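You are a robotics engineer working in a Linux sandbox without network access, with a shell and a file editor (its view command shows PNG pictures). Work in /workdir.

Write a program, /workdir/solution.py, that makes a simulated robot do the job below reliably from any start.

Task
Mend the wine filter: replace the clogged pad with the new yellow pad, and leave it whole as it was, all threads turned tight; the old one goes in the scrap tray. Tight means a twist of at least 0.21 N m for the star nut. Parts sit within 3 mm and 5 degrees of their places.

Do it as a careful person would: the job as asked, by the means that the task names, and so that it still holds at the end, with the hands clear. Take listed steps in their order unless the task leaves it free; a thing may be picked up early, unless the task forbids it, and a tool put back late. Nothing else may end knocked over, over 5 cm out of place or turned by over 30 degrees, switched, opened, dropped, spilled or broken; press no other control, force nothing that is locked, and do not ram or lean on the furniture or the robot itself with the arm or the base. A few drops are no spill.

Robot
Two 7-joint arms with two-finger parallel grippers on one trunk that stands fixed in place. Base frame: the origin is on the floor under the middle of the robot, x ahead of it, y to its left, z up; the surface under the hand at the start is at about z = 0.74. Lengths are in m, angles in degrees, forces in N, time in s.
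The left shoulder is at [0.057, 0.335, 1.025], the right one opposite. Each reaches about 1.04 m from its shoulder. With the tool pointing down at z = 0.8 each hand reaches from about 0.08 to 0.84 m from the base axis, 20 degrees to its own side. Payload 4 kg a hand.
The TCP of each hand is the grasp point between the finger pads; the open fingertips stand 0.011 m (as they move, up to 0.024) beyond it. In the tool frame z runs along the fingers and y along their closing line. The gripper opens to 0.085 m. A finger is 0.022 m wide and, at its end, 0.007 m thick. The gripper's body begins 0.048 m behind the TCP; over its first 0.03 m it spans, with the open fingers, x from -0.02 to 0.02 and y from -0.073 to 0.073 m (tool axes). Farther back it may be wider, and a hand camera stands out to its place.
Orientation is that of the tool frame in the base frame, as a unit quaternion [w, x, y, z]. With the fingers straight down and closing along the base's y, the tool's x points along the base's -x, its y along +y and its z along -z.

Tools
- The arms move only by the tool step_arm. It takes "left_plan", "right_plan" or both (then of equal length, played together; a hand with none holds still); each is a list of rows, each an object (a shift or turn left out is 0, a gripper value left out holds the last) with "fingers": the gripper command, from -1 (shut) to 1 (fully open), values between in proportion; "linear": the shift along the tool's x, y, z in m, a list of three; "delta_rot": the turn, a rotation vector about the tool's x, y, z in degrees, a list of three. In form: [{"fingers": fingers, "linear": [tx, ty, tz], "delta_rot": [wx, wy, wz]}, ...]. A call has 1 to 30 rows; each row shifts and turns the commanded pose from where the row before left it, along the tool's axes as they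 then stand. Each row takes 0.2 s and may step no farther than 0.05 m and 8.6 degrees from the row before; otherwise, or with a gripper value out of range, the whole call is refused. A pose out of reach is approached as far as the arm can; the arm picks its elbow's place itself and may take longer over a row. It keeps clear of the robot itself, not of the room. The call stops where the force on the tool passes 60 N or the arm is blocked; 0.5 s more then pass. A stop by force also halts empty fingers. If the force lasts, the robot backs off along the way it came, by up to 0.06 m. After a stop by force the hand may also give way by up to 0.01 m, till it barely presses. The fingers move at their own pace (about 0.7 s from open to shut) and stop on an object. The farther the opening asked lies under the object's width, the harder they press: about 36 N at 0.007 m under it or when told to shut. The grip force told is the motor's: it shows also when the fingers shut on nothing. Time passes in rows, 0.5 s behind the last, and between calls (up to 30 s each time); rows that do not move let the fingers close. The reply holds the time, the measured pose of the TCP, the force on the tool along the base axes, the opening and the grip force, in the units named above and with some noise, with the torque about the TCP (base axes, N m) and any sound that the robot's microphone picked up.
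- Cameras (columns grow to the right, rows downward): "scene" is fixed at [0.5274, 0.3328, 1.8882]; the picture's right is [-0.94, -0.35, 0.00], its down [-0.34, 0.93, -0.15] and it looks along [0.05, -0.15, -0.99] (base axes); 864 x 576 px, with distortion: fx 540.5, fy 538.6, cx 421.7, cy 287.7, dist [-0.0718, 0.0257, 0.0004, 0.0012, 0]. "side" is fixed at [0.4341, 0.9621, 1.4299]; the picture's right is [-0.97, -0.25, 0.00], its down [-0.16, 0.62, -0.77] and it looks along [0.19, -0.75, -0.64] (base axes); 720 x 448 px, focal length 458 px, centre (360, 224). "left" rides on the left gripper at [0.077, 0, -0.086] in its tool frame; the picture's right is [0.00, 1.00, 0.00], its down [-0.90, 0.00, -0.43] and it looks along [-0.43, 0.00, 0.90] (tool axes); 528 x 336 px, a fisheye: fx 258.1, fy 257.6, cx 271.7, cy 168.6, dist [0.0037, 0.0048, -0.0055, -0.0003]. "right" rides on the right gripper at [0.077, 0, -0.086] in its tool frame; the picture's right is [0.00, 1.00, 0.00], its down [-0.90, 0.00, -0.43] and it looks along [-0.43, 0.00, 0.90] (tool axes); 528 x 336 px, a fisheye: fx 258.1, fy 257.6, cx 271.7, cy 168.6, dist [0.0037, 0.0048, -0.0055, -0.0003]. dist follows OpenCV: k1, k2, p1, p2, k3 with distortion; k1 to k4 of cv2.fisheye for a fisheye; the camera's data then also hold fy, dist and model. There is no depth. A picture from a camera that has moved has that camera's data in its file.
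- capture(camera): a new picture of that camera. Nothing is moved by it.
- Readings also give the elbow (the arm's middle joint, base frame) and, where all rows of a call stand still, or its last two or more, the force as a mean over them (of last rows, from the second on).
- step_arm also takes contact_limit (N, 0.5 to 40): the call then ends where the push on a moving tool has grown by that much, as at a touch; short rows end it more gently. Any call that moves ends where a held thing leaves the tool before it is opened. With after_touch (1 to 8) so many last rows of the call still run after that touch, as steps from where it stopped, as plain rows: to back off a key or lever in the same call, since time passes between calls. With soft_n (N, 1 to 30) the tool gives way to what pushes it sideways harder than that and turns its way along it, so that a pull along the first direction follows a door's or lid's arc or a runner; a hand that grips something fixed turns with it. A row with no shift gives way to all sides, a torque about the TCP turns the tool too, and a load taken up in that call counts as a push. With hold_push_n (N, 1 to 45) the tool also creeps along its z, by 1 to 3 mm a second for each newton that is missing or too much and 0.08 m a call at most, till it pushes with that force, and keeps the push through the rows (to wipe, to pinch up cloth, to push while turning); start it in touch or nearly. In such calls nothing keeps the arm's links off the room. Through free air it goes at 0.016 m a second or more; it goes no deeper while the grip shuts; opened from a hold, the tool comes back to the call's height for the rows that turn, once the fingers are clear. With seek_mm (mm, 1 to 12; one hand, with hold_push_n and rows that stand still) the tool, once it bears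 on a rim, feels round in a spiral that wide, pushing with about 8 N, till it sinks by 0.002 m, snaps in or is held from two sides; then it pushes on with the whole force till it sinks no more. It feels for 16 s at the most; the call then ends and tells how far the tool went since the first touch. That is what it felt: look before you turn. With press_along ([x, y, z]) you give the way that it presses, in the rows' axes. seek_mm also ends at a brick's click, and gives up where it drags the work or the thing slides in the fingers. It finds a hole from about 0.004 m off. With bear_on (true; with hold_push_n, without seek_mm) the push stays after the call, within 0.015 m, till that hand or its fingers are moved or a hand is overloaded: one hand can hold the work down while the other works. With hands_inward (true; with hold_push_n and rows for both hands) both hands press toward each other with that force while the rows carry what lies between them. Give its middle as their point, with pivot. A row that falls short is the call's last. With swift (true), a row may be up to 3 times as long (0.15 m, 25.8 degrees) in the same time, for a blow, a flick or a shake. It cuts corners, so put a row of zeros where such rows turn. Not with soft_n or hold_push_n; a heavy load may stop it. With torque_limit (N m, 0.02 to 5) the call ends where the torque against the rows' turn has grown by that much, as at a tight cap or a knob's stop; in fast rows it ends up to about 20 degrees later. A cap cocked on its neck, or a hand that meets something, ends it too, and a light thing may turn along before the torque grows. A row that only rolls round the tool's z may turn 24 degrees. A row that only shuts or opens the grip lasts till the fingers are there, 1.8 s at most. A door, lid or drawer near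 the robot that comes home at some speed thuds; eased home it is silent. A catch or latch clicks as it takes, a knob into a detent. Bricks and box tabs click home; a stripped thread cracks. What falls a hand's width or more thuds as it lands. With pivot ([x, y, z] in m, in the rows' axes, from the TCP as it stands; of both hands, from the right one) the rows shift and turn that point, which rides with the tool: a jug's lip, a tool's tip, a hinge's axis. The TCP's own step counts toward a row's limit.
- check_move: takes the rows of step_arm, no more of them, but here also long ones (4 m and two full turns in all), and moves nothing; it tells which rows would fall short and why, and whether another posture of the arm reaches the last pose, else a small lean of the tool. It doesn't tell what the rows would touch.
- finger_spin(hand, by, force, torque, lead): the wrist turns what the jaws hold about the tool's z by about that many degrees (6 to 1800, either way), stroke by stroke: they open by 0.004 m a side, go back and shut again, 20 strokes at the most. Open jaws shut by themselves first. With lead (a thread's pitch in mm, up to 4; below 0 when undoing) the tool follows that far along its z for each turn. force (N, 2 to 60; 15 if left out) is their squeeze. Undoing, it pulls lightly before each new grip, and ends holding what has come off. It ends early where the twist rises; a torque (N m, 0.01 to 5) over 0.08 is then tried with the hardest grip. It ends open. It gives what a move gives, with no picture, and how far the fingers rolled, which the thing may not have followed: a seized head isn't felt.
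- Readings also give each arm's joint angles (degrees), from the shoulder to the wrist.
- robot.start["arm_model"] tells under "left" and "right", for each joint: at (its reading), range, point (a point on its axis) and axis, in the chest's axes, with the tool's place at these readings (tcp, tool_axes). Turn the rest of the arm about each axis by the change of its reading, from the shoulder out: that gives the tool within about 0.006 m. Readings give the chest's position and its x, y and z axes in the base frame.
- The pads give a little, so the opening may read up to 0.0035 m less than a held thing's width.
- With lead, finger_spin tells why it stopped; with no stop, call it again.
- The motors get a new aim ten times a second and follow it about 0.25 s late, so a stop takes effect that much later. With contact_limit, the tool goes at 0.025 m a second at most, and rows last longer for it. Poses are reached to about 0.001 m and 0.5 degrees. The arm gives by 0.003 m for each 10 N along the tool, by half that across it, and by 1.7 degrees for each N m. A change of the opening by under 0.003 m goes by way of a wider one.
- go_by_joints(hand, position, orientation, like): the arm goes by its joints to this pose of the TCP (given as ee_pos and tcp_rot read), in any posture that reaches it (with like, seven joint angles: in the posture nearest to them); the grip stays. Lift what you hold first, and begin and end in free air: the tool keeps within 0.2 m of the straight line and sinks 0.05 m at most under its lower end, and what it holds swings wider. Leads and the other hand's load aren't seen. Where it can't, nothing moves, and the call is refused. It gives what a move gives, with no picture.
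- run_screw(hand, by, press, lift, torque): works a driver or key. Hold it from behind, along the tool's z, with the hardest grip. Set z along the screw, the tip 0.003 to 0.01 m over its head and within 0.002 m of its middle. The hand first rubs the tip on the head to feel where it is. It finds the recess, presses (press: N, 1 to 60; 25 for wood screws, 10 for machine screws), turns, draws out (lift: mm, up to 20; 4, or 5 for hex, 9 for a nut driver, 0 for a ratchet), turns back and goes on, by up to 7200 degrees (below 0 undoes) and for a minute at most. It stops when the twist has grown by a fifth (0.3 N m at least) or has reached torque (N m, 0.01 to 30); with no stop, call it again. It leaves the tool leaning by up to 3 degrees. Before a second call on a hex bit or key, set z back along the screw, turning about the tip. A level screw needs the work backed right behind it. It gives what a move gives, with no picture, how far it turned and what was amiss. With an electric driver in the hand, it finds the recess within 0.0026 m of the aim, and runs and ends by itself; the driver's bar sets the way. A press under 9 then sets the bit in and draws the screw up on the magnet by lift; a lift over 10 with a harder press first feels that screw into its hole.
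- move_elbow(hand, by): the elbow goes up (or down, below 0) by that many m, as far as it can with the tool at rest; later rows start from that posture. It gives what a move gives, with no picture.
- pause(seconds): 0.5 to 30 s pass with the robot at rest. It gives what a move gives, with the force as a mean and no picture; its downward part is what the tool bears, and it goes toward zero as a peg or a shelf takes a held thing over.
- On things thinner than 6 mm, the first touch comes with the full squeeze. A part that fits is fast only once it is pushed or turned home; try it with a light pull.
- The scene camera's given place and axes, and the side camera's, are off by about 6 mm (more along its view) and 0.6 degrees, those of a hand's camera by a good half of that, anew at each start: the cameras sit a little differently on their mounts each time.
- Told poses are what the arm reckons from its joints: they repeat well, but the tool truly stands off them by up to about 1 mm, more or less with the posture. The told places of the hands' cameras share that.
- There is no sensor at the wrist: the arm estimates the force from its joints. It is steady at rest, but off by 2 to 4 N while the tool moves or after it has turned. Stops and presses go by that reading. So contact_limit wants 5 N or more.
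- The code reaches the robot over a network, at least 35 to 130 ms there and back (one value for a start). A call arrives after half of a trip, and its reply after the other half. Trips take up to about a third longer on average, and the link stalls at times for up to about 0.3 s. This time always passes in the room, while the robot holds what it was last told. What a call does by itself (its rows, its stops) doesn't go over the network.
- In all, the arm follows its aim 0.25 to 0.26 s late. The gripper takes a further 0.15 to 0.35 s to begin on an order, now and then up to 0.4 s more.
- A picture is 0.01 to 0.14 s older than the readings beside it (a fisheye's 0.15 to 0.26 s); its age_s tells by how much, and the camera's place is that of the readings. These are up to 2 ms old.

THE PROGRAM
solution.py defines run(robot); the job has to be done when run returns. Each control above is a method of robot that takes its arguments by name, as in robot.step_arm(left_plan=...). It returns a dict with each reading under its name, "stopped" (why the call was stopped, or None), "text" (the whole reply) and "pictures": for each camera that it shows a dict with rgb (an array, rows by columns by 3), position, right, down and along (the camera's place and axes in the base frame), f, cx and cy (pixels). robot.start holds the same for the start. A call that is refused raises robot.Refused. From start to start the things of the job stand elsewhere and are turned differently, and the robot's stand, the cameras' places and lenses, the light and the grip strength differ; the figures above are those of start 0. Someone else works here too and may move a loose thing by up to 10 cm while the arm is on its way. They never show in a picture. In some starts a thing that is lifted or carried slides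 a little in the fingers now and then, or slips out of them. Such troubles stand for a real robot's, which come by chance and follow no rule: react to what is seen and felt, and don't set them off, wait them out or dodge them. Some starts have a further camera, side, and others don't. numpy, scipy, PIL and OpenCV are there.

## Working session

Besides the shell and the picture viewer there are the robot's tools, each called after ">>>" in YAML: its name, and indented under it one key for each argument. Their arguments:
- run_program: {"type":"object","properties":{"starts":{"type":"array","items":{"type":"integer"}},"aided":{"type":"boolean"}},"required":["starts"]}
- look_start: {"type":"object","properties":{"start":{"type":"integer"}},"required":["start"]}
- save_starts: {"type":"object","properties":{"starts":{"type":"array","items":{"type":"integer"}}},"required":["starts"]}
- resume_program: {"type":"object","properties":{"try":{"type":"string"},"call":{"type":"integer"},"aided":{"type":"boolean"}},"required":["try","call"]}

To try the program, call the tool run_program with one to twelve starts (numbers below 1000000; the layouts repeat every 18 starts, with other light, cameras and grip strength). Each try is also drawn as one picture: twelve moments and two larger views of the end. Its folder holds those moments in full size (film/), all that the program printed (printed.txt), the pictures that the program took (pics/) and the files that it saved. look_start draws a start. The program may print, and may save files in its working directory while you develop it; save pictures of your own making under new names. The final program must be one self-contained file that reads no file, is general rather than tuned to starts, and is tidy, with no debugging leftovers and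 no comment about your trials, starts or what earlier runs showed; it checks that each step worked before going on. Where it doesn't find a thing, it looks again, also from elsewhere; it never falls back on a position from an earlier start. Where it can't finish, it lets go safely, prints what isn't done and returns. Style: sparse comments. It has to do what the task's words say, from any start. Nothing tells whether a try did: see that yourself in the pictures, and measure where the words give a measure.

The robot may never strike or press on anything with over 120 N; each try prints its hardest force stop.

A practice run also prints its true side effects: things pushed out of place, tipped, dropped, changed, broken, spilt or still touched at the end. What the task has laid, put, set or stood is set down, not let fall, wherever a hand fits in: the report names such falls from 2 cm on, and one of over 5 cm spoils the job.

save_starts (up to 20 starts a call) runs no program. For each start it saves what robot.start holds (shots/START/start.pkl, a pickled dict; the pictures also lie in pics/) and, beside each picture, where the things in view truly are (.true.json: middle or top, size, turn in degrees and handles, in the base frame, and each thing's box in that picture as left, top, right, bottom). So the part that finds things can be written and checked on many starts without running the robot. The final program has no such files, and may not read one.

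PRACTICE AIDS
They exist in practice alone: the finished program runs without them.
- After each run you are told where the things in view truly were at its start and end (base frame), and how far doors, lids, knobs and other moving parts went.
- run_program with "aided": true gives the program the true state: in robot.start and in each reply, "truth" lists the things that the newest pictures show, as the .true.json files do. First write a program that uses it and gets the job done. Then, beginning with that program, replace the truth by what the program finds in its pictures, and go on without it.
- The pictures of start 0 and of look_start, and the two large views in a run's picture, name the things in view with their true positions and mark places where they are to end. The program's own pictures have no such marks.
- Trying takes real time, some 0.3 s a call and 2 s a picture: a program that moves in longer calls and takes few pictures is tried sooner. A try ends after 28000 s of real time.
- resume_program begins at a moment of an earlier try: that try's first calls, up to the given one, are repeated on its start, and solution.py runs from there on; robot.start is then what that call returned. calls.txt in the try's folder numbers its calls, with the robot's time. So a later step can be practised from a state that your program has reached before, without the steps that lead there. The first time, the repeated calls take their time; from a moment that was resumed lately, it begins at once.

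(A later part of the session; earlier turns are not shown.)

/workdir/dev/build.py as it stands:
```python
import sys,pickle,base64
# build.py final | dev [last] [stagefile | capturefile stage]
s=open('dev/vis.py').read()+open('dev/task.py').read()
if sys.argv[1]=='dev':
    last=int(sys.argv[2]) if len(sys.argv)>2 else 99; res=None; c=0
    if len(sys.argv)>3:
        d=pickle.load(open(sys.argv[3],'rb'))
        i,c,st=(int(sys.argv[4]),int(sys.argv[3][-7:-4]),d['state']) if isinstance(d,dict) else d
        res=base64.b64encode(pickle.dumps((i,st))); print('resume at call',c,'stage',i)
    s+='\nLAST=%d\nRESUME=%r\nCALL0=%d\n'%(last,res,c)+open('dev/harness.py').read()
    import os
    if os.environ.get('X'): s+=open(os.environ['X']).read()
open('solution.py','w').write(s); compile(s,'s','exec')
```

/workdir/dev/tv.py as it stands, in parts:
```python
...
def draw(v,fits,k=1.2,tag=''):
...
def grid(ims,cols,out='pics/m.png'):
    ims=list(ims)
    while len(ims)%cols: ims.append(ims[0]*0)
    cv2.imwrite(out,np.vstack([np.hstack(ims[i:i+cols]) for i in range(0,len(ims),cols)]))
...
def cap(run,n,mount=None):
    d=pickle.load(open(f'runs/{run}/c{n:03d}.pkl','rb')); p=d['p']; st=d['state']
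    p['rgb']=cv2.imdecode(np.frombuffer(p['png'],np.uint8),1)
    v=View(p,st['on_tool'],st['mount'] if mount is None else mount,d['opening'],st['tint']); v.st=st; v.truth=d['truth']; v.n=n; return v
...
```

```bash
cd /workdir; cat > dev/t30.py <<'E'
import sys; sys.path.insert(0,'dev')
from tv import *
run=sys.argv[1]; ns=[int(a) for a in sys.argv[2:]]
grid([draw(cap(run,n),[],1.2,str(n)) for n in ns],3)
E
awk '/!!! DROP/{f=1} f' runs/027_start106/log.txt | cut -c1-200 | sed -n 15,60p; python3 dev/t30.py 027_start107 72 75 78 88 91 94 97 100 103
```

```text
  #131 capture
    spot second star nut False exp False [([0.467, 0.271, 0.753], -96.0, 0), ([0.585, 0.076, 0.753], 38.0, 0)]
  #132 move<travel t317/520 (429.8 199.6 992.5|-179.66 t0.2) j1 49 j7 -7 F[ 0.4 -0.2  0.3] T-0.14 w0.0/32  
  #133 rest<look<sightings<survey t318/521 (429.9 199.4 992.4|-179.77 t0.1) j1 49 j7 -7 F[0.4 0.1 0.5] T-0.12 w0.0/32  
  #134 capture
    spot second star nut (566.8 93.6 776.5|57.79 t90.0) n24 sh0.89 exp False [([0.467, 0.271, 0.753], -96.0, 0), ([0.585, 0.076, 0.753], 38.0, 0)]
  #135 move<travel t323/529 (577.6 85.8 849.5|57.74 t0.2) j1 28 j7 100 F[ 1.3 -0.5  2. ] T-0.01 w0.0/32  
  #136 rest<look<locate<pick t324/531 (577.5 86.1 849.5|57.80 t0.2) j1 28 j7 99 F[1.  0.  1.9] T-0.03 w0.0/32  
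  #137 capture
    spot second star nut (585.3 76.3 740.0|39.42 t0.0) n45 sh0.78 exp (566.8 93.6 776.5|57.79 t90.0) [([0.467, 0.271, 0.753], -96.0, 0), ([0.585, 0.076, 0.753], 38.0, 0)]
  #138 move<travel t327/535 (586.3 75.7 833.6|84.49 t0.1) j1 32 j7 76 F[0.8 0.3 0. ] T0.03 w0.0/32  
  #139 rest<look<locate<pick t328/536 (585.9 75.9 833.0|84.49 t0.1) j1 32 j7 76 F[0.  1.  0.6] T0.05 w0.0/32  
  #140 capture
    spot second star nut (584.4 76.7 740.0|38.25 t0.0) n39 sh0.87 exp (585.3 76.3 740.0|39.42 t0.0) [([0.467, 0.271, 0.753], -96.0, 0), ([0.585, 0.076, 0.753], 38.0, 0)]
  #141 move<travel t334/545 (592.1 74.9 814.6|83.35 t1.8) j1 31 j7 77 F[ 4.9 -0.4 14.6] T-0.13 w47.1/5  
  #142 move<settle t334/547 (592.2 74.8 814.3|83.35 t1.8) j1 31 j7 77 F[ 5.8 -0.6 15.2] T-0.10 w47.7/5  
  #143 move<settle t336/551 (592.2 74.6 812.8|83.27 t1.8) j1 31 j7 77 F[10.8 -2.4 22.4] T-0.09 w48.7/10  
  #144 move<settle t337/552 (589.1 75.2 808.1|83.03 t0.7) j1 31 j7 78 F[14.3 -3.  14. ] T0.11 w49.9/10  
  #145 move<take t337/554 (574.9 78.8 788.2|83.10 t1.8) j1 31 j7 78 F[ 3.8 -0.6  6. ] T0.12 w50.5/3  
  #146 move<travel t339/557 (573.7 80.2 814.6|68.50 t2.5) j1 29 j7 91 F[-0.6  1.4  3.5] T-0.13 w46.5/0  
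  #147 rest<look<locate<pick t340/559 (573.8 80.2 814.6|68.50 t2.5) j1 29 j7 91 F[-0.6  1.3  3.8] T-0.13 w46.5/0  
  #148 capture
    spot second star nut (585.2 76.6 740.0|37.94 t0.0) n45 sh0.87 exp (584.4 76.7 740.0|38.25 t0.0) [([0.467, 0.271, 0.753], -96.0, 0), ([0.585, 0.076, 0.753], 38.0, 0)]
  #149 move<travel t341/564 (576.1 77.8 788.4|67.99 t2.2) j1 29 j7 91 F[ 4.  -2.1  7.3] T0.02 w48.0/2  
  #150 move<settle t342/567 (575.8 77.9 787.9|67.99 t2.2) j1 29 j7 91 F[ 3.8 -1.8  7.1] T0.02 w48.0/3  
  #151 move<settle t343/569 (577.8 78.1 793.2|67.83 t1.5) j1 29 j7 91 F[-1.7  0.8  3.5] T-0.09 w46.5/0  
  #152 move<settle t343/570 (583.0 77.3 798.1|67.83 t0.6) j1 29 j7 91 F[-1.9  1.   3.5] T-0.08 w45.9/0  
  #153 move<take t344/572 (583.4 77.6 798.9|67.98 t0.1) j1 29 j7 91 F[-2.6  0.6  4. ] T-0.02 w45.9/0  
  #154 move<travel t350/576 (585.4 77.8 827.8|-112.02 t0.0) j1 49 j7 -66 F[1.1 1.4 0.8] T0.06 w42.5/0  
  #155 rest<look<locate<pick t351/577 (584.8 77.4 827.5|-112.17 t0.0) j1 49 j7 -65 F[1.2 0.7 0.9] T0.02 w42.5/0  
  #156 capture
    spot second star nut False exp (585.2 76.6 740.0|37.94 t0.0) [([0.467, 0.271, 0.753], -96.0, 0), ([0.585, 0.076, 0.753], 38.0, 0)]
  #157 move<travel t356/585 (584.9 77.8 987.7|-119.74 t0.1) j1 47 j7 -65 F[-0.7  1.4 -0.2] T-0.08 w42.5/0  
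  #158 rest<look<sightings<survey t357/586 (584.8 77.7 987.3|-119.74 t0.1) j1 47 j7 -65 F[-0.7  1.1  0.4] T-0.07 w42.5/0  
  #159 capture
    spot second star nut False exp False [([0.467, 0.271, 0.753], -96.0, 0), ([0.585, 0.076, 0.753], 38.0, 0)]
  #160 move<travel t364/596 (579.2 151.1 987.0|-179.77 t0.1) j1 39 j7 -2 F[1.3 0.7 1.1] T0.04 w42.5/0  
  #161 rest<look<sightings<survey t365/598 (579.3 151.0 986.8|-179.66 t0.1) j1 39 j7 -3 F[1.3 1.1 1.6] T0.05 w42.5/0  
  #162 capture
    spot second star nut False exp False [([0.467, 0.271, 0.753], -96.0, 0), ([0.585, 0.076, 0.753], 38.0, 0)]
  #163 move<travel t372/607 (449.4 50.0 987.0|89.84 t0.2) j1 47 j7 62 F[0.1 0.7 0.6] T0.00 w42.5/0  
  #164 rest<look<sightings<survey t373/608 (449.6 50.1 986.9|90.00 t0.2) j1 47 j7 62 F[0.4 0.4 0.1] T-0.01 w42.5/0  
  #165 capture
    spot second star nut (585.5 76.5 740.0|95.36 t0.0) n45 sh0.83 exp False [([0.467, 0.271, 0.753], -96.0, 0), ([0.585, 0.076, 0.753], 38.0, 0)]
  #166 move<travel t381/618 (594.8 75.1 810.7|-99.34 t1.8) j1 50 j7 -76 F[10.4 -3.  18.6] T-0.09 w48.7/8  
  #167 move<settle t382/622 (587.8 76.9 801.0|-99.24 t0.4) j1 50 j7 -76 F[ 4.1 -0.8  6.5] T0.00 w48.7/3  
```

View /workdir/pics/m.png

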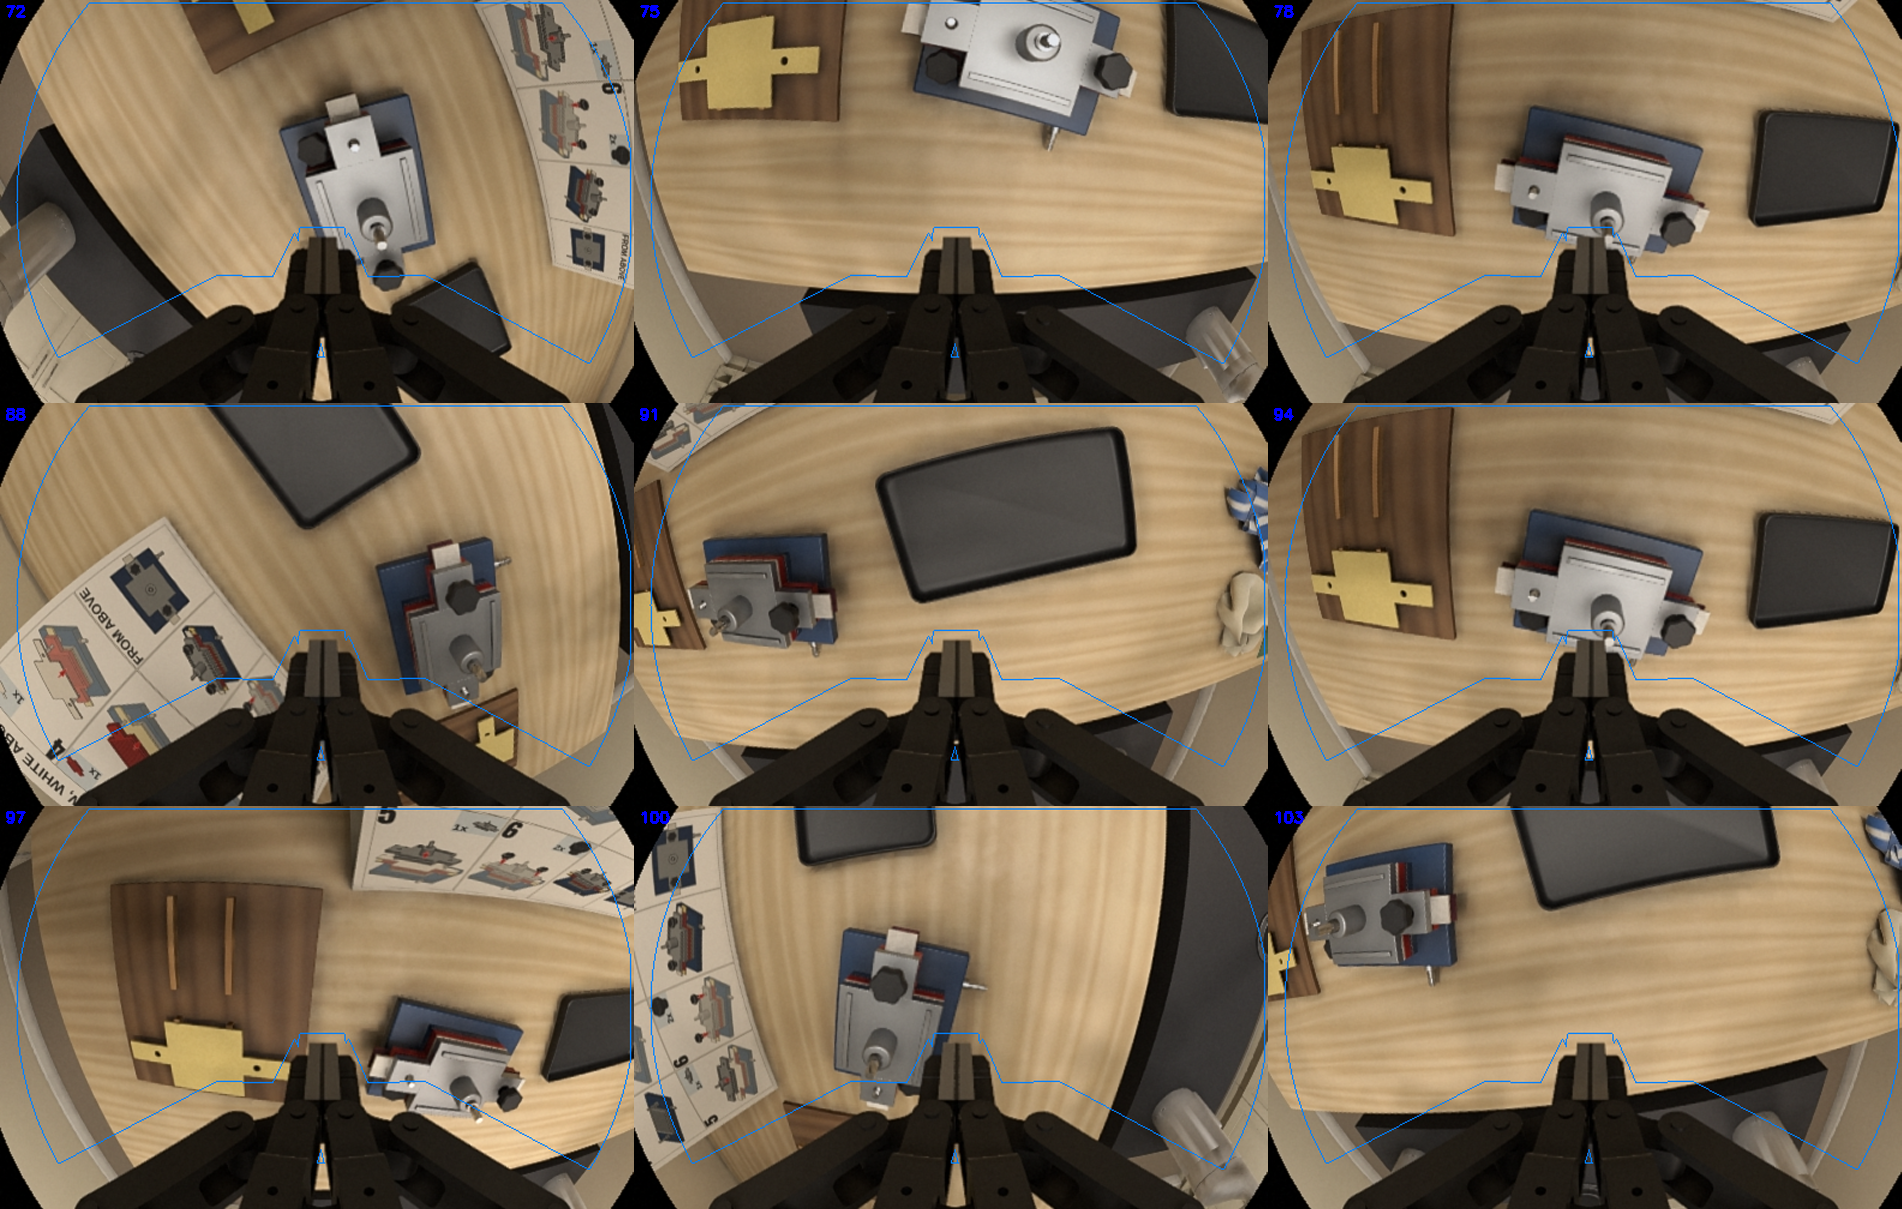

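```bash
cd /workdir; for d in runs/01[0-3]_* runs/02[0-7]_*; do if [ -f $d/printed.txt ]; then awk -v d=$d '/^drop/{dr=1;next} /Starting the step again|slipped/{ if(!dr) print d": "$0; dr=0}' $d/printed.txt; fi; done; ls -d runs/020_* runs/021_* runs/023_* runs/027_* runs/022_* | wc -l
```

```text
runs/010_start0: The first star nut has slipped out of the fingers.
runs/010_start5: The second star nut has slipped out of the fingers.
runs/010_start5: The white pad has slipped out of the fingers.
runs/011_start7: The second star nut has slipped out of the fingers.
runs/013_start4: The filter head has slipped out of the fingers.
runs/013_start6: The clogged pad has slipped out of the fingers.
runs/013_start7: The filter head has slipped out of the fingers.
runs/013_start7: The filter head has slipped out of the fingers.
runs/020_start0: Starting the step again: the white pad has slipped.
runs/020_start7: Starting the step again: the white pad has slipped.
runs/021_start15: Starting the step again: the white pad has slipped.
runs/021_start15: Starting the step again: the white pad has slipped.
runs/021_start24: Starting the step again: the clogged pad has slipped.
runs/022_start36: Starting the step again: the filter head has slipped.
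runs/022_start39: Starting the step again: the red plate has slipped.
runs/022_start39: Starting the step again: the red plate has slipped.
runs/022_start46: Starting the step again: the filter head has slipped.
runs/022_start46: Starting the step again: the filter head has slipped.
runs/023_start105: Starting the step again: the red plate has slipped.
runs/023_start107: Starting the step again: the white pad has slipped.
runs/027_start20: Starting the step again: the red plate has slipped.
runs/027_start20: Starting the step again: the first star nut has slipped.
runs/027_start36: Starting the step again: the yellow pad has slipped.
runs/027_start39: Starting the step again: the yellow pad has slipped.
60
```

```bash
cd /workdir; for s in 36 39; do echo == $s; awk '/STAGE 7/{f=1} f' runs/027_start$s/log.txt | cut -c1-260 | head -34; done
```

```text
== 36
STAGE 7 fit the yellow pad at call 274
  #275 move<travel t550/809 (713.9 193.6 951.9|-95.68 t0.5) j1 23 j7 -84 F[-1.5  0.2 -1.2] T-0.19 w40.8/0  
  #276 rest<look<locate<fit_yellow_pad t551/810 (713.8 193.3 952.1|-95.68 t0.5) j1 23 j7 -84 F[-1.4  0.2 -1.5] T-0.14 w40.8/0  
  #277 capture
    spot filter base (712.7 193.8 740.0|84.25 t0.0) n139 sh0.99 exp (713.3 194.0 740.0|84.17 t0.0) [([0.699, 0.195, 0.78], -96.0, 0)]
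  #278 move<travel t556/815 (575.1 561.3 872.7|93.97 t0.5) j1 -18 j7 116 F[-2.9  0.7 -0.8] T-0.09 w40.8/0  
  #279 rest<look<locate<pick t557/817 (575.2 561.1 872.8|94.13 t0.6) j1 -18 j7 116 F[-2.7  0.6 -0.5] T0.01 w40.8/0  
  #280 capture
    spot yellow pad (581.7 490.5 762.0|93.32 t0.0) n93 sh1.00 exp (581.4 490.4 762.0|93.37 t0.0) [([0.581, 0.49, 0.764], -87.0, 0)]
  #281 move<travel t559/820 (573.6 586.9 817.8|93.97 t0.3) j1 -22 j7 118 F[-0.9 -0.4 -0.2] T-0.06 w42.0/0  
  #282 move<settle t560/820 (573.6 586.9 817.8|93.97 t0.3) j1 -22 j7 118 F[-0.8 -0.4 -0.1] T-0.05 w42.0/0  
  #283 move<settle t561/821 (574.9 586.6 814.5|93.49 t0.4) j1 -22 j7 118 F[-2.1 -0.5 -0.2] T-0.05 w41.7/0  
  #284 move<settle t562/822 (575.7 587.3 813.8|93.49 t0.1) j1 -22 j7 119 F[-2.6  0.4  0.3] T-0.10 w41.7/0  
  #285 move<lower t564/824 (576.2 587.0 784.3|93.49 t0.1) j1 -22 j7 119 F[ 1.4  0.8 -0.8] T0.01 w41.7/0  
  #286 grip<take t565/826 (576.2 587.0 784.5|93.49 t0.1) j1 -22 j7 119 F[ 1.5  0.5 -1.1] T-0.07 w27.9/36  
  #287 move<take t567/828 (576.2 587.3 808.8|93.49 t0.1) j1 -22 j7 118 F[ 0.2  0.9 -2.1] T-0.03 w27.9/36  
  #288 rest<look<take<pick t568/830 (576.2 587.2 808.5|93.49 t0.1) j1 -22 j7 118 F[ 0.2  1.1 -2.1] T0.03 w27.9/36  
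  #289 capture
    refit yellow pad [-0.04  1.11 -1.29  0.25 -0.33 -0.45] n57 sh0.97  (582.0 490.4 786.4|93.06 t0.2) [([0.582, 0.49, 0.788], -87.0, 0)]
  #290 move<travel t571/835 (622.7 337.5 893.0|86.60 t0.5) j1 3 j7 98 F[ 1.6 -3.6 -0.6] T0.10 w0.0/29 stopped in row 11 (left hand): the held thing left the tool; the commanded pose is now the measured one ['heard: thud', 'stopped in row 11 (left hand): the he
  #291 grip<check_grip t572/836 (622.7 344.3 893.2|87.00 t0.3) j1 2 j7 98 F[ 0.8  0.3 -0.3] T0.02 w0.0/29  
  #292 move<travel t574/838 (712.7 200.8 949.1|84.57 t0.4) j1 13 j7 86 F[-0.2 -0.5 -0.4] T0.10 w0.0/29  
  #293 rest<look<locate<fit_yellow_pad t575/839 (712.6 200.9 949.0|84.57 t0.4) j1 13 j7 86 F[ 0.1 -0.1 -0.1] T-0.08 w0.0/29  
  #294 capture
    spot filter base (713.1 193.9 740.0|84.28 t0.0) n138 sh1.00 exp (712.7 193.8 740.0|84.25 t0.0) [([0.699, 0.195, 0.78], -96.0, 0)]
  #295 move<travel t576/843 (616.6 254.0 989.3|84.57 t0.5) j1 12 j7 91 F[ 2.1  0.2 -2.4] T0.19 w0.0/29  
  #296 rest<look<sightings<survey t578/844 (616.7 253.9 989.4|84.57 t0.4) j1 12 j7 90 F[ 1.7  0.2 -2.4] T0.11 w0.0/29  
  #297 capture
    spot yellow pad (592.9 407.5 756.4|90.90 t7.7) n67 sh1.00 exp False [([0.592, 0.405, 0.758], -89.0, 8)]
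  #298 move<travel t582/851 (591.0 483.0 875.6|91.13 t0.4) j1 -11 j7 110 F[ 1.6  1.4 -2.2] T0.15 w0.0/29  
  #299 rest<look<locate<pick t583/852 (591.2 482.8 876.1|91.13 t0.4) j1 -11 j7 110 F[ 1.7  1.2 -2.4] T0.10 w0.0/29  
  #300 capture
    spot yellow pad (592.7 405.5 755.9|90.80 t8.1) n86 sh1.00 exp (592.9 407.5 756.4|90.90 t7.7) [([0.592, 0.405, 0.758], -89.0, 8)]
  #301 move<travel t586/857 (591.6 502.0 821.6|90.99 t8.3) j1 -6 j7 105 F[ 1.6 -0.5 -1.3] T0.12 w41.7/0  
== 39
STAGE 7 fit the yellow pad at call 347
  #348 move<travel t686/985 (692.8 147.8 949.3|-96.49 t0.2) j1 23 j7 -91 F[-0.6 -1.3 -1.2] T-0.17 w41.7/0  
  #349 rest<look<locate<fit_yellow_pad t688/986 (692.6 147.5 949.4|-96.65 t0.2) j1 24 j7 -91 F[-0.2 -1.  -2.2] T-0.25 w41.7/0  
  #350 capture
    spot filter base (693.1 147.7 740.0|83.48 t0.0) n139 sh0.99 exp (693.2 147.5 740.0|83.46 t0.0) [([0.68, 0.15, 0.78], -96.0, 0)]
  #351 move<travel t693/990 (604.4 527.7 867.5|80.92 t0.2) j1 -27 j7 111 F[ 0.5 -0.8 -1.6] T-0.28 w41.7/0  
  #352 rest<look<locate<pick t694/991 (604.4 527.6 867.7|80.99 t0.1) j1 -27 j7 111 F[-0.9 -0.6 -1.3] T-0.29 w41.7/0  
  #353 capture
    spot yellow pad (593.5 456.5 762.0|81.11 t0.0) n93 sh1.00 exp (593.0 456.4 762.0|81.14 t0.0) [([0.593, 0.457, 0.764], -99.0, 0)]
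  #354 move<travel t696/994 (608.5 552.0 812.9|80.99 t0.2) j1 -29 j7 113 F[-1.4 -0.8 -1.1] T-0.29 w41.7/0  
  #355 move<settle t697/994 (608.7 551.7 812.6|80.99 t0.1) j1 -29 j7 113 F[-1.8  0.6 -1.2] T-0.21 w41.7/0  
  #356 move<lower t699/996 (608.1 551.9 782.0|80.99 t0.2) j1 -28 j7 113 F[ 0.6 -0.4  2. ] T0.00 w41.7/0  
  #357 grip<take t700/997 (608.1 552.0 782.3|80.99 t0.1) j1 -28 j7 113 F[ 1.3 -1.9  0.8] T-0.02 w28.1/34  
  #358 move<take t702/998 (607.9 551.9 807.5|80.99 t0.1) j1 -28 j7 113 F[ 0.8 -0.7 -2. ] T-0.06 w28.1/34  
  #359 rest<look<take<pick t703/999 (608.3 551.9 807.6|80.99 t0.1) j1 -28 j7 113 F[ 1.  -1.  -0.7] T0.01 w28.1/34  
  #360 capture
    refit yellow pad [ 1.11 -0.73  0.73  0.2  -0.24  0.34] n57 sh0.98  (593.7 456.7 787.3|81.30 t0.3) [([0.594, 0.457, 0.789], -99.0, 0)]
  #361 move<travel t705/1002 (611.6 467.2 891.7|81.24 t0.6) j1 -22 j7 106 F[ 2.4 -3.7 -1.8] T0.05 w0.0/27 stopped in row 7 (left hand): the held thing left the tool; the commanded pose is now the measured one ['stopped in row 7 (left hand): the held thing left
  #362 grip<check_grip t706/1003 (610.7 471.9 892.9|81.56 t0.3) j1 -22 j7 105 F[ 1.1 -0.9  0.1] T-0.02 w0.0/27  
  #363 move<travel t710/1005 (694.9 152.5 948.9|84.00 t0.6) j1 12 j7 76 F[ 1.1 -0.8 -0.1] T-0.09 w0.0/27  
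  #364 rest<look<locate<fit_yellow_pad t711/1006 (694.9 152.5 949.7|84.00 t0.7) j1 12 j7 76 F[ 0.9 -0.2 -0.8] T-0.13 w0.0/27  
  #365 capture
    spot filter base (693.3 147.5 740.0|83.53 t0.0) n137 sh1.00 exp (693.1 147.7 740.0|83.48 t0.0) [([0.68, 0.15, 0.78], -96.0, 0)]
  #366 move<travel t714/1010 (597.6 380.5 990.0|84.00 t0.7) j1 -13 j7 95 F[ 0.5 -1.6 -0.7] T-0.03 w0.0/27  
  #367 rest<look<sightings<survey t715/1010 (597.7 380.4 990.0|84.00 t0.7) j1 -13 j7 95 F[ 0.8 -1.7  0.1] T-0.06 w0.0/26  
  #368 capture
    spot yellow pad (596.3 466.0 762.0|80.75 t0.0) n93 sh1.00 exp False [([0.596, 0.466, 0.764], -99.0, 0)]
  #369 move<travel t719/1017 (606.4 541.9 869.4|81.33 t0.6) j1 -28 j7 112 F[ 0.6 -0.6  0.5] T0.08 w0.0/27  
  #370 rest<look<locate<pick t720/1017 (606.5 541.8 869.7|81.33 t0.7) j1 -28 j7 112 F[ 0.8 -0.5  0.6] T0.04 w0.0/27  
  #371 capture
    spot yellow pad (596.2 465.2 762.0|80.69 t0.0) n84 sh1.00 exp (596.3 466.0 762.0|80.75 t0.0) [([0.596, 0.466, 0.764], -99.0, 0)]
  #372 move<travel t724/1022 (609.6 566.2 814.9|81.33 t0.7) j1 -29 j7 114 F[ 1.  -1.5 -1.4] T-0.03 w42.1/0  
  #373 move<settle t725/1022 (609.7 566.1 814.9|81.33 t0.7) j1 -29 j7 114 F[ 0.8 -0.9 -0.9] T-0.01 w42.1/0  
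  #374 move<settle t726/1023 (611.6 563.6 814.2|80.76 t0.1) j1 -29 j7 115 F[ 0.9  0.3 -1.1] T-0.02 w42.1/0  
```

```bash
cd /workdir; python3 dev/build.py final; cp dev/task.py dev/task_028.py; cp dev/vis.py dev/vis_028.py; cp solution.py dev/fallback_028.py; awk '{ if (length($0) > 120) print FILENAME": "FNR": "length($0) }' solution.py
```

```text
solution.py: 544: 127
solution.py: 715: 125
solution.py: 736: 122
solution.py: 738: 123
solution.py: 843: 122
solution.py: 856: 128
solution.py: 1082: 125
solution.py: 1083: 125
solution.py: 1120: 125
```

>>> run_program:
  starts: [200,201,202,203,204,205,206,207,208,209,210,211]

```text
start 200: the program ran to its end; ended at 851 s after 482 calls; force stops 0; side effects: none; picture: runs/028_start200/film.png
truly, at the start (base frame, m): filter base middle [0.526, 0.166, 0.78], turned -55.0 degrees; yellow pad middle [0.558, 0.487, 0.764], turned -89.0 degrees; red filter plate middle [0.537, 0.174, 0.786], turned -55.0 degrees; white pad middle [0.537, 0.174, 0.794], turned -55.0 degrees; filter head middle [0.537, 0.174, 0.832], turned -55.0 degrees; star nut middle [0.497, 0.231, 0.821], turned -55.0 degrees; star nut middle [0.578, 0.117, 0.821], turned -55.0 degrees; clogged pad middle [0.537, 0.174, 0.778], turned -55.0 degrees; scrap top [0.572, -0.155, 0.744], turned -69.0 degrees; scrap tray middle [0.572, -0.155, 0.751], turned -69.0 degrees; pad board middle [0.633, 0.488, 0.751], turned -89.0 degrees
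truly, at the end (base frame, m): filter base middle [0.526, 0.166, 0.78], turned -55.0 degrees; yellow pad middle [0.537, 0.175, 0.778], turned -55.0 degrees; red filter plate middle [0.537, 0.175, 0.786], turned -54.0 degrees; white pad middle [0.537, 0.175, 0.794], turned -55.0 degrees; filter head middle [0.538, 0.174, 0.832], turned -55.0 degrees; star nut middle [0.497, 0.231, 0.821], turned -117.0 degrees; star nut middle [0.578, 0.117, 0.821], turned 178.0 degrees; clogged pad middle [0.572, -0.153, 0.746], turned -69.0 degrees; scrap top [0.573, -0.157, 0.744], turned -69.0 degrees; muslin middle [0.35, -0.533, 0.759], its own corners [[0.255, -0.573, 0.741], [0.298, -0.5, 0.741], [0.403, -0.508, 0.741], [0.344, -0.604, 0.742]], 23% lying open; blue glass cloth middle [0.526, -0.557, 0.76], its own corners [[0.523, -0.56, 0.741], [0.57, -0.44, 0.758], [0.578, -0.485, 0.771], [0.427, -0.613, 0.741]], 22% lying open; pad board middle [0.633, 0.488, 0.751], turned -89.0 degrees
The filter is mended.

start 201: the program ran to its end; ended at 903 s after 495 calls; force stops 0; side effects: none; picture: runs/028_start201/film.png
truly, at the start (base frame, m): filter base middle [0.68, 0.15, 0.78], turned -97.0 degrees; yellow pad middle [0.594, 0.457, 0.764], turned -99.0 degrees; red filter plate middle [0.693, 0.148, 0.786], turned -97.0 degrees; white pad middle [0.693, 0.148, 0.794], turned -97.0 degrees; filter head middle [0.693, 0.148, 0.832], turned -97.0 degrees; star nut middle [0.701, 0.218, 0.821], turned -97.0 degrees; star nut middle [0.685, 0.078, 0.821], turned -97.0 degrees; clogged pad middle [0.693, 0.148, 0.778], turned -97.0 degrees; scrap top [0.628, -0.151, 0.744], turned -95.0 degrees; scrap tray middle [0.628, -0.151, 0.751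], turned -95.0 degrees
truly, at the end (base frame, m): filter base middle [0.68, 0.15, 0.78], turned -97.0 degrees; yellow pad middle [0.694, 0.148, 0.778], turned -97.0 degrees; red filter plate middle [0.694, 0.147, 0.786], turned -96.0 degrees; white pad middle [0.694, 0.147, 0.794], turned -97.0 degrees; filter head middle [0.694, 0.147, 0.832], turned -96.0 degrees; star nut middle [0.701, 0.218, 0.821], turned 92.0 degrees; star nut middle [0.685, 0.079, 0.821], turned 63.0 degrees; clogged pad middle [0.629, -0.151, 0.746], turned -96.0 degrees; scrap top [0.629, -0.151, 0.744], turned -95.0 degrees; muslin middle [0.4, -0.533, 0.759], its own corners [[0.305, -0.573, 0.741], [0.348, -0.5, 0.741], [0.453, -0.509, 0.741], [0.394, -0.604, 0.742]], 23% lying open; blue glass cloth middle [0.575, -0.557, 0.76], its own corners [[0.573, -0.56, 0.741], [0.619, -0.44, 0.758], [0.627, -0.485, 0.771], [0.477, -0.613, 0.741]], 22% lying open; pad board middle [0.668, 0.446, 0.751], turned -99.0 degrees
The filter is mended.

start 202: the program ran to its end; ended at 876 s after 489 calls; force stops 0; side effects: none; picture: runs/028_start202/film.png
truly, at the start (base frame, m): filter base middle [0.645, 0.164, 0.78], turned -121.0 degrees; yellow pad middle [0.575, 0.457, 0.764], turned -80.0 degrees; red filter plate middle [0.657, 0.157, 0.786], turned -121.0 degrees; white pad middle [0.657, 0.157, 0.794], turned -121.0 degrees; filter head middle [0.657, 0.157, 0.832], turned -121.0 degrees; star nut middle [0.693, 0.217, 0.821], turned -121.0 degrees; star nut middle [0.62, 0.098, 0.821], turned -121.0 degrees; clogged pad middle [0.657, 0.157, 0.778], turned -121.0 degrees; scrap top [0.584, -0.141, 0.744], turned -97.0 degrees; scrap tray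 middle [0.584, -0.141, 0.751], turned -97.0 degrees; pad board middle [0.649, 0.469, 0.751], turned -80.0 degrees
truly, at the end (base frame, m): filter base middle [0.645, 0.165, 0.78], turned -121.0 degrees; yellow pad middle [0.657, 0.158, 0.778], turned -122.0 degrees; red filter plate middle [0.657, 0.158, 0.786], turned -121.0 degrees; white pad middle [0.657, 0.157, 0.794], turned -121.0 degrees; filter head middle [0.656, 0.157, 0.832], turned -121.0 degrees; star nut middle [0.693, 0.217, 0.821], turned 167.0 degrees; star nut middle [0.62, 0.098, 0.821], turned 62.0 degrees; clogged pad middle [0.586, -0.139, 0.746], turned -97.0 degrees; scrap top [0.584, -0.142, 0.744], turned -97.0 degrees; muslin middle [0.4, -0.533, 0.759], its own corners [[0.305, -0.573, 0.741], [0.348, -0.5, 0.741], [0.453, -0.509, 0.741], [0.394, -0.604, 0.742]], 23% lying open; blue glass cloth middle [0.575, -0.557, 0.76], its own corners [[0.573, -0.56, 0.741], [0.619, -0.44, 0.758], [0.627, -0.485, 0.771], [0.477, -0.613, 0.741]], 22% lying open; pad board middle [0.649, 0.469, 0.751], turned -80.0 degrees
The filter is mended.

start 203: the program ran to its end; ended at 790 s after 434 calls; force stops 0; side effects: none; picture: runs/028_start203/film.png
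truly, at the start (base frame, m): filter base middle [0.644, 0.177, 0.78], turned -112.0 degrees; yellow pad middle [0.609, 0.46, 0.764], turned -87.0 degrees; red filter plate middle [0.656, 0.172, 0.786], turned -112.0 degrees; white pad middle [0.656, 0.172, 0.794], turned -112.0 degrees; filter head middle [0.656, 0.172, 0.832], turned -112.0 degrees; star nut middle [0.682, 0.237, 0.821], turned -112.0 degrees; star nut middle [0.631, 0.107, 0.821], turned -112.0 degrees; clogged pad middle [0.656, 0.172, 0.778], turned -112.0 degrees; scrap top [0.625, -0.166, 0.744], turned -108.0 degrees; pad board middle [0.684, 0.464, 0.751], turned -87.0 degrees
truly, at the end (base frame, m): filter base middle [0.644, 0.177, 0.78], turned -112.0 degrees; yellow pad middle [0.657, 0.171, 0.778], turned -112.0 degrees; red filter plate middle [0.657, 0.171, 0.786], turned -111.0 degrees; white pad middle [0.657, 0.171, 0.794], turned 69.0 degrees; filter head middle [0.656, 0.172, 0.832], turned -111.0 degrees; star nut middle [0.682, 0.237, 0.821], turned -166.0 degrees; star nut middle [0.557, 0.027, 0.753], turned -82.0 degrees; clogged pad middle [0.62, -0.156, 0.746], turned -108.0 degrees; scrap top [0.625, -0.167, 0.744], turned -108.0 degrees; muslin middle [0.4, -0.533, 0.759], its own corners [[0.305, -0.573, 0.741], [0.348, -0.5, 0.741], [0.453, -0.509, 0.741], [0.394, -0.604, 0.742]], 23% lying open; blue glass cloth middle [0.575, -0.557, 0.76], its own corners [[0.573, -0.56, 0.741], [0.619, -0.44, 0.758], [0.627, -0.485, 0.771], [0.477, -0.613, 0.741]], 22% lying open; pad board middle [0.684, 0.464, 0.751], turned -87.0 degrees
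Starting the step again: the white pad has slipped.
Stopped, as row 1 steps farther than a row can; nothing moved. Not done: screw on the second nut; tighten the nuts; check the filter.

start 204: the program ran to its end; ended at 875 s after 501 calls; force stops 0; side effects: none; picture: runs/028_start204/film.png
truly, at the start (base frame, m): filter base middle [0.657, 0.109, 0.78], turned -93.0 degrees; yellow pad middle [0.541, 0.392, 0.764], turned -81.0 degrees; red filter plate middle [0.671, 0.108, 0.786], turned -93.0 degrees; white pad middle [0.671, 0.108, 0.794], turned -93.0 degrees; filter head middle [0.671, 0.108, 0.832], turned -93.0 degrees; star nut middle [0.674, 0.178, 0.821], turned -93.0 degrees; star nut middle [0.667, 0.038, 0.821], turned -93.0 degrees; clogged pad middle [0.671, 0.108, 0.778], turned -93.0 degrees; scrap top [0.554, -0.174, 0.744], turned -104.0 degrees; scrap tray middle [0.554, -0.174, 0.751], turned -104.0 degrees; pad board middle [0.615, 0.404, 0.751], turned -81.0 degrees
truly, at the end (base frame, m): filter base middle [0.657, 0.109, 0.78], turned -93.0 degrees; yellow pad middle [0.67, 0.109, 0.778], turned -93.0 degrees; red filter plate middle [0.67, 0.109, 0.786], turned -93.0 degrees; white pad middle [0.67, 0.109, 0.794], turned -93.0 degrees; filter head middle [0.67, 0.109, 0.832], turned -92.0 degrees; star nut middle [0.674, 0.178, 0.821], turned 100.0 degrees; star nut middle [0.667, 0.039, 0.821], turned 60.0 degrees; clogged pad middle [0.554, -0.174, 0.746], turned -104.0 degrees; scrap top [0.554, -0.174, 0.744], turned -104.0 degrees; muslin middle [0.35, -0.583, 0.759], its own corners [[0.255, -0.623, 0.741], [0.298, -0.55, 0.741], [0.403, -0.558, 0.741], [0.344, -0.654, 0.742]],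 23% lying open; blue glass cloth middle [0.526, -0.607, 0.76], its own corners [[0.523, -0.61, 0.741], [0.57, -0.49, 0.758], [0.578, -0.535, 0.771], [0.427, -0.663, 0.741]], 22% lying open; pad board middle [0.615, 0.404, 0.751], turned -81.0 degrees
The filter is mended.

start 205: the program ran to its end; ended at 928 s after 511 calls; force stops 0; side effects: none; picture: runs/028_start205/film.png
truly, at the start (base frame, m): filter base middle [0.583, 0.125, 0.78], turned -119.0 degrees; yellow pad middle [0.551, 0.432, 0.764], turned -98.0 degrees; red filter plate middle [0.595, 0.118, 0.786], turned -119.0 degrees; white pad middle [0.595, 0.118, 0.794], turned -119.0 degrees; filter head middle [0.595, 0.118, 0.832], turned -119.0 degrees; star nut middle [0.629, 0.18, 0.821], turned -119.0 degrees; star nut middle [0.562, 0.057, 0.821], turned -119.0 degrees; clogged pad middle [0.595, 0.118, 0.778], turned -119.0 degrees; scrap top [0.549, -0.188, 0.744], turned -87.0 degrees; scrap tray middle [0.549, -0.188, 0.751], turned -87.0 degrees; pad board middle [0.625, 0.422, 0.751], turned -98.0 degrees
truly, at the end (base frame, m): filter base middle [0.583, 0.125, 0.78], turned -118.0 degrees; yellow pad middle [0.596, 0.118, 0.778], turned -119.0 degrees; red filter plate middle [0.595, 0.117, 0.786], turned -119.0 degrees; white pad middle [0.594, 0.119, 0.794], turned -119.0 degrees; filter head middle [0.595, 0.117, 0.832], turned -118.0 degrees; star nut middle [0.628, 0.18, 0.821], turned 151.0 degrees; star nut middle [0.562, 0.057, 0.821], turned 134.0 degrees; clogged pad middle [0.55, -0.187, 0.746], turned -87.0 degrees; scrap top [0.55, -0.189, 0.744], turned -87.0 degrees; muslin middle [0.35, -0.583, 0.759], its own corners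 [[0.255, -0.623, 0.741], [0.298, -0.55, 0.741], [0.403, -0.559, 0.741], [0.344, -0.654, 0.742]], 23% lying open; blue glass cloth middle [0.525, -0.607, 0.76], its own corners [[0.523, -0.61, 0.741], [0.569, -0.49, 0.758], [0.577, -0.535, 0.771], [0.427, -0.663, 0.741]], 22% lying open; pad board middle [0.625, 0.422, 0.751], turned -98.0 degrees
The filter is mended.

start 206: the program ran to its end; ended at 930 s after 503 calls; force stops 0; side effects: none; picture: runs/028_start206/film.png
truly, at the start (base frame, m): filter base middle [0.657, 0.109, 0.78], turned -94.0 degrees; yellow pad middle [0.527, 0.379, 0.764], turned -87.0 degrees; red filter plate middle [0.67, 0.108, 0.786], turned -94.0 degrees; white pad middle [0.67, 0.108, 0.794], turned -94.0 degrees; filter head middle [0.67, 0.108, 0.832], turned -94.0 degrees; star nut middle [0.674, 0.178, 0.821], turned -94.0 degrees; star nut middle [0.666, 0.038, 0.821], turned -94.0 degrees; clogged pad middle [0.67, 0.108, 0.778], turned -94.0 degrees; scrap top [0.57, -0.172, 0.744], turned -98.0 degrees; scrap tray middle [0.57, -0.172, 0.751], turned -98.0 degrees
truly, at the end (base frame, m): filter base middle [0.656, 0.109, 0.78], turned -94.0 degrees; yellow pad middle [0.67, 0.109, 0.778], turned -94.0 degrees; red filter plate middle [0.671, 0.108, 0.786], turned -93.0 degrees; white pad middle [0.669, 0.108, 0.794], turned -94.0 degrees; filter head middle [0.669, 0.107, 0.832], turned -94.0 degrees; star nut middle [0.674, 0.178, 0.821], turned 104.0 degrees; star nut middle [0.665, 0.038, 0.821], turned 58.0 degrees; clogged pad middle [0.57, -0.172, 0.746], turned -98.0 degrees; scrap top [0.572, -0.172, 0.744], turned -98.0 degrees; muslin middle [0.35, -0.583, 0.759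], its own corners [[0.255, -0.623, 0.741], [0.298, -0.55, 0.741], [0.403, -0.558, 0.741], [0.344, -0.654, 0.742]], 23% lying open; blue glass cloth middle [0.526, -0.607, 0.76], its own corners [[0.523, -0.61, 0.741], [0.57, -0.49, 0.758], [0.578, -0.535, 0.771], [0.427, -0.663, 0.741]], 22% lying open; pad board middle [0.602, 0.383, 0.751], turned -87.0 degrees
The filter is mended.

start 207: the program ran to its end; ended at 910 s after 496 calls; force stops 0; side effects: none; picture: runs/028_start207/film.png
truly, at the start (base frame, m): filter base middle [0.671, 0.172, 0.78], turned -113.0 degrees; yellow pad middle [0.592, 0.443, 0.764], turned -86.0 degrees; red filter plate middle [0.684, 0.167, 0.786], turned -113.0 degrees; white pad middle [0.684, 0.167, 0.794], turned -113.0 degrees; filter head middle [0.684, 0.167, 0.832], turned -113.0 degrees; star nut middle [0.712, 0.231, 0.821], turned -113.0 degrees; star nut middle [0.656, 0.103, 0.821], turned -113.0 degrees; clogged pad middle [0.684, 0.167, 0.778], turned -113.0 degrees; scrap top [0.584, -0.121, 0.744], turned -77.0 degrees; scrap tray middle [0.584, -0.121, 0.751], turned -77.0 degrees; pad board middle [0.667, 0.448, 0.751], turned -86.0 degrees
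truly, at the end (base frame, m): filter base middle [0.672, 0.172, 0.78], turned -113.0 degrees; yellow pad middle [0.685, 0.166, 0.778], turned -113.0 degrees; red filter plate middle [0.685, 0.166, 0.786], turned -113.0 degrees; white pad middle [0.685, 0.166, 0.794], turned -114.0 degrees; filter head middle [0.685, 0.167, 0.832], turned -113.0 degrees; star nut middle [0.712, 0.231, 0.821], turned 156.0 degrees; star nut middle [0.656, 0.102, 0.821], turned 133.0 degrees; clogged pad middle [0.586, -0.121, 0.746], turned -77.0 degrees; scrap top [0.584, -0.121, 0.744], turned -77.0 degrees; muslin middle [0.4, -0.533, 0.759], its own corners [[0.305, -0.573, 0.741], [0.348, -0.5, 0.741], [0.453, -0.508, 0.741], [0.394, -0.604, 0.742]], 23% lying open; blue glass cloth middle [0.576, -0.557, 0.76], its own corners [[0.573, -0.56, 0.741], [0.62, -0.44, 0.758], [0.628, -0.485, 0.771], [0.477, -0.613, 0.741]], 22% lying open; pad board middle [0.667, 0.448, 0.751], turned -86.0 degrees
The filter is mended.

start 208: the program ran to its end; ended at 926 s after 492 calls; force stops 0; side effects: none; picture: runs/028_start208/film.png
truly, at the start (base frame, m): filter base middle [0.693, 0.165, 0.78], turned -93.0 degrees; yellow pad middle [0.578, 0.477, 0.764], turned -102.0 degrees; red filter plate middle [0.706, 0.165, 0.786], turned -93.0 degrees; white pad middle [0.706, 0.165, 0.794], turned -93.0 degrees; filter head middle [0.706, 0.165, 0.832], turned -93.0 degrees; star nut middle [0.71, 0.234, 0.821], turned -93.0 degrees; star nut middle [0.703, 0.095, 0.821], turned -93.0 degrees; clogged pad middle [0.706, 0.165, 0.778], turned -93.0 degrees; scrap top [0.581, -0.154, 0.744], turned -69.0 degrees; scrap tray middle [0.581, -0.154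, 0.751], turned -69.0 degrees
truly, at the end (base frame, m): filter base middle [0.693, 0.165, 0.78], turned -93.0 degrees; yellow pad middle [0.707, 0.164, 0.778], turned -93.0 degrees; red filter plate middle [0.706, 0.164, 0.786], turned -93.0 degrees; white pad middle [0.706, 0.164, 0.794], turned -92.0 degrees; filter head middle [0.707, 0.163, 0.832], turned -93.0 degrees; star nut middle [0.71, 0.234, 0.821], turned 100.0 degrees; star nut middle [0.703, 0.094, 0.821], turned 65.0 degrees; clogged pad middle [0.583, -0.155, 0.746], turned -69.0 degrees; scrap top [0.581, -0.155, 0.744], turned -69.0 degrees; muslin middle [0.4, -0.533, 0.759], its own corners [[0.305, -0.573, 0.741], [0.348, -0.5, 0.741], [0.453, -0.509, 0.741], [0.394, -0.604, 0.742]], 23% lying open; blue glass cloth middle [0.575, -0.557, 0.76], its own corners [[0.573, -0.56, 0.741], [0.619, -0.44, 0.758], [0.627, -0.485, 0.771], [0.477, -0.613, 0.741]], 22% lying open; pad board middle [0.651, 0.461, 0.751], turned -102.0 degrees
The filter is mended.

start 209: the program ran to its end; ended at 881 s after 496 calls; force stops 0; side effects: none; picture: runs/028_start209/film.png
truly, at the start (base frame, m): filter base middle [0.663, 0.169, 0.78], turned -115.0 degrees; yellow pad middle [0.519, 0.47, 0.764], turned -91.0 degrees; red filter plate middle [0.675, 0.164, 0.786], turned -115.0 degrees; white pad middle [0.675, 0.164, 0.794], turned -115.0 degrees; filter head middle [0.675, 0.164, 0.832], turned -115.0 degrees; star nut middle [0.705, 0.227, 0.821], turned -115.0 degrees; star nut middle [0.646, 0.1, 0.821], turned -115.0 degrees; clogged pad middle [0.675, 0.164, 0.778], turned -115.0 degrees; scrap top [0.531, -0.149, 0.744], turned -94.0 degrees; scrap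 tray middle [0.531, -0.149, 0.751], turned -94.0 degrees; pad board middle [0.594, 0.469, 0.751], turned -91.0 degrees
truly, at the end (base frame, m): filter base middle [0.663, 0.17, 0.78], turned -115.0 degrees; yellow pad middle [0.675, 0.165, 0.778], turned -116.0 degrees; red filter plate middle [0.676, 0.165, 0.786], turned -115.0 degrees; white pad middle [0.676, 0.165, 0.794], turned -115.0 degrees; filter head middle [0.676, 0.164, 0.832], turned -115.0 degrees; star nut middle [0.705, 0.227, 0.821], turned 159.0 degrees; star nut middle [0.645, 0.1, 0.821], turned 131.0 degrees; clogged pad middle [0.532, -0.147, 0.746], turned -94.0 degrees; scrap top [0.531, -0.149, 0.744], turned -94.0 degrees; muslin middle [0.35, -0.533, 0.759], its own corners [[0.255, -0.573, 0.741], [0.298, -0.5, 0.741], [0.403, -0.509, 0.741], [0.344, -0.604, 0.742]], 23% lying open; blue glass cloth middle [0.525, -0.557, 0.76], its own corners [[0.523, -0.56, 0.741], [0.569, -0.44, 0.758], [0.577, -0.485, 0.771], [0.427, -0.613, 0.741]], 22% lying open; pad board middle [0.594, 0.469, 0.751], turned -91.0 degrees
The filter is mended.

start 210: the program ran to its end; ended at 1013 s after 572 calls; force stops 0; side effects: none; picture: runs/028_start210/film.png
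truly, at the start (base frame, m): filter base middle [0.616, 0.154, 0.78], turned -71.0 degrees; yellow pad middle [0.602, 0.497, 0.764], turned -91.0 degrees; red filter plate middle [0.629, 0.158, 0.786], turned -71.0 degrees; white pad middle [0.629, 0.158, 0.794], turned -71.0 degrees; filter head middle [0.629, 0.158, 0.832], turned -71.0 degrees; star nut middle [0.605, 0.224, 0.821], turned -71.0 degrees; star nut middle [0.652, 0.092, 0.821], turned -71.0 degrees; clogged pad middle [0.629, 0.158, 0.778], turned -71.0 degrees; scrap top [0.617, -0.141, 0.744], turned -102.0 degrees; scrap tray middle [0.617, -0.141, 0.751], turned -102.0 degrees; pad board middle [0.677, 0.496, 0.751], turned -91.0 degrees
truly, at the end (base frame, m): filter base middle [0.616, 0.154, 0.78], turned -71.0 degrees; yellow pad middle [0.629, 0.157, 0.778], turned -71.0 degrees; red filter plate middle [0.63, 0.157, 0.786], turned -71.0 degrees; white pad middle [0.63, 0.158, 0.794], turned -71.0 degrees; filter head middle [0.629, 0.157, 0.832], turned -70.0 degrees; star nut middle [0.605, 0.224, 0.821], turned 120.0 degrees; star nut middle [0.652, 0.092, 0.821], turned 55.0 degrees; clogged pad middle [0.617, -0.142, 0.746], turned -102.0 degrees; scrap top [0.617, -0.141, 0.744], turned -102.0 degrees; muslin middle [0.4, -0.533, 0.759], its own corners [[0.305, -0.573, 0.741], [0.348, -0.5, 0.741], [0.453, -0.508, 0.741], [0.394, -0.604, 0.742]], 23% lying open; blue glass cloth middle [0.576, -0.557, 0.76], its own corners [[0.573, -0.56, 0.741], [0.62, -0.44, 0.758], [0.628, -0.485, 0.771], [0.477, -0.613, 0.741]], 22% lying open; pad board middle [0.677, 0.496, 0.751], turned -91.0 degrees
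Starting the step again: the clogged pad has slipped.
The filter is mended.

start 211: the program ran to its end; ended at 891 s after 517 calls; force stops 0; side effects: none; picture: runs/028_start211/film.png
truly, at the start (base frame, m): filter base middle [0.615, 0.199, 0.78], turned -86.0 degrees; yellow pad middle [0.593, 0.45, 0.764], turned -87.0 degrees; red filter plate middle [0.628, 0.2, 0.786], turned -86.0 degrees; white pad middle [0.628, 0.2, 0.794], turned -86.0 degrees; filter head middle [0.628, 0.2, 0.832], turned -86.0 degrees; star nut middle [0.624, 0.27, 0.821], turned -86.0 degrees; star nut middle [0.633, 0.13, 0.821], turned -86.0 degrees; clogged pad middle [0.628, 0.2, 0.778], turned -86.0 degrees; scrap top [0.606, -0.16, 0.744], turned -82.0 degrees; scrap tray middle [0.606, -0.16, 0.751], turned -82.0 degrees
truly, at the end (base frame, m): filter base middle [0.615, 0.199, 0.78], turned -87.0 degrees; yellow pad middle [0.629, 0.201, 0.778], turned -87.0 degrees; red filter plate middle [0.629, 0.2, 0.786], turned -86.0 degrees; white pad middle [0.629, 0.199, 0.794], turned -87.0 degrees; filter head middle [0.629, 0.201, 0.832], turned -87.0 degrees; star nut middle [0.624, 0.27, 0.821], turned 117.0 degrees; star nut middle [0.633, 0.13, 0.821], turned 122.0 degrees; clogged pad middle [0.605, -0.16, 0.746], turned -82.0 degrees; scrap top [0.607, -0.161, 0.744], turned -82.0 degrees; muslin middle [0.4, -0.533, 0.759], its own corners [[0.305, -0.573, 0.741], [0.348, -0.5, 0.741], [0.453, -0.509, 0.741], [0.394, -0.604, 0.742]], 23% lying open; blue glass cloth middle [0.575, -0.557, 0.76], its own corners [[0.573, -0.56, 0.741], [0.619, -0.44, 0.758], [0.627, -0.485, 0.771], [0.477, -0.613, 0.741]], 22% lying open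; pad board middle [0.667, 0.453, 0.751], turned -87.0 degrees
The filter is mended.
```

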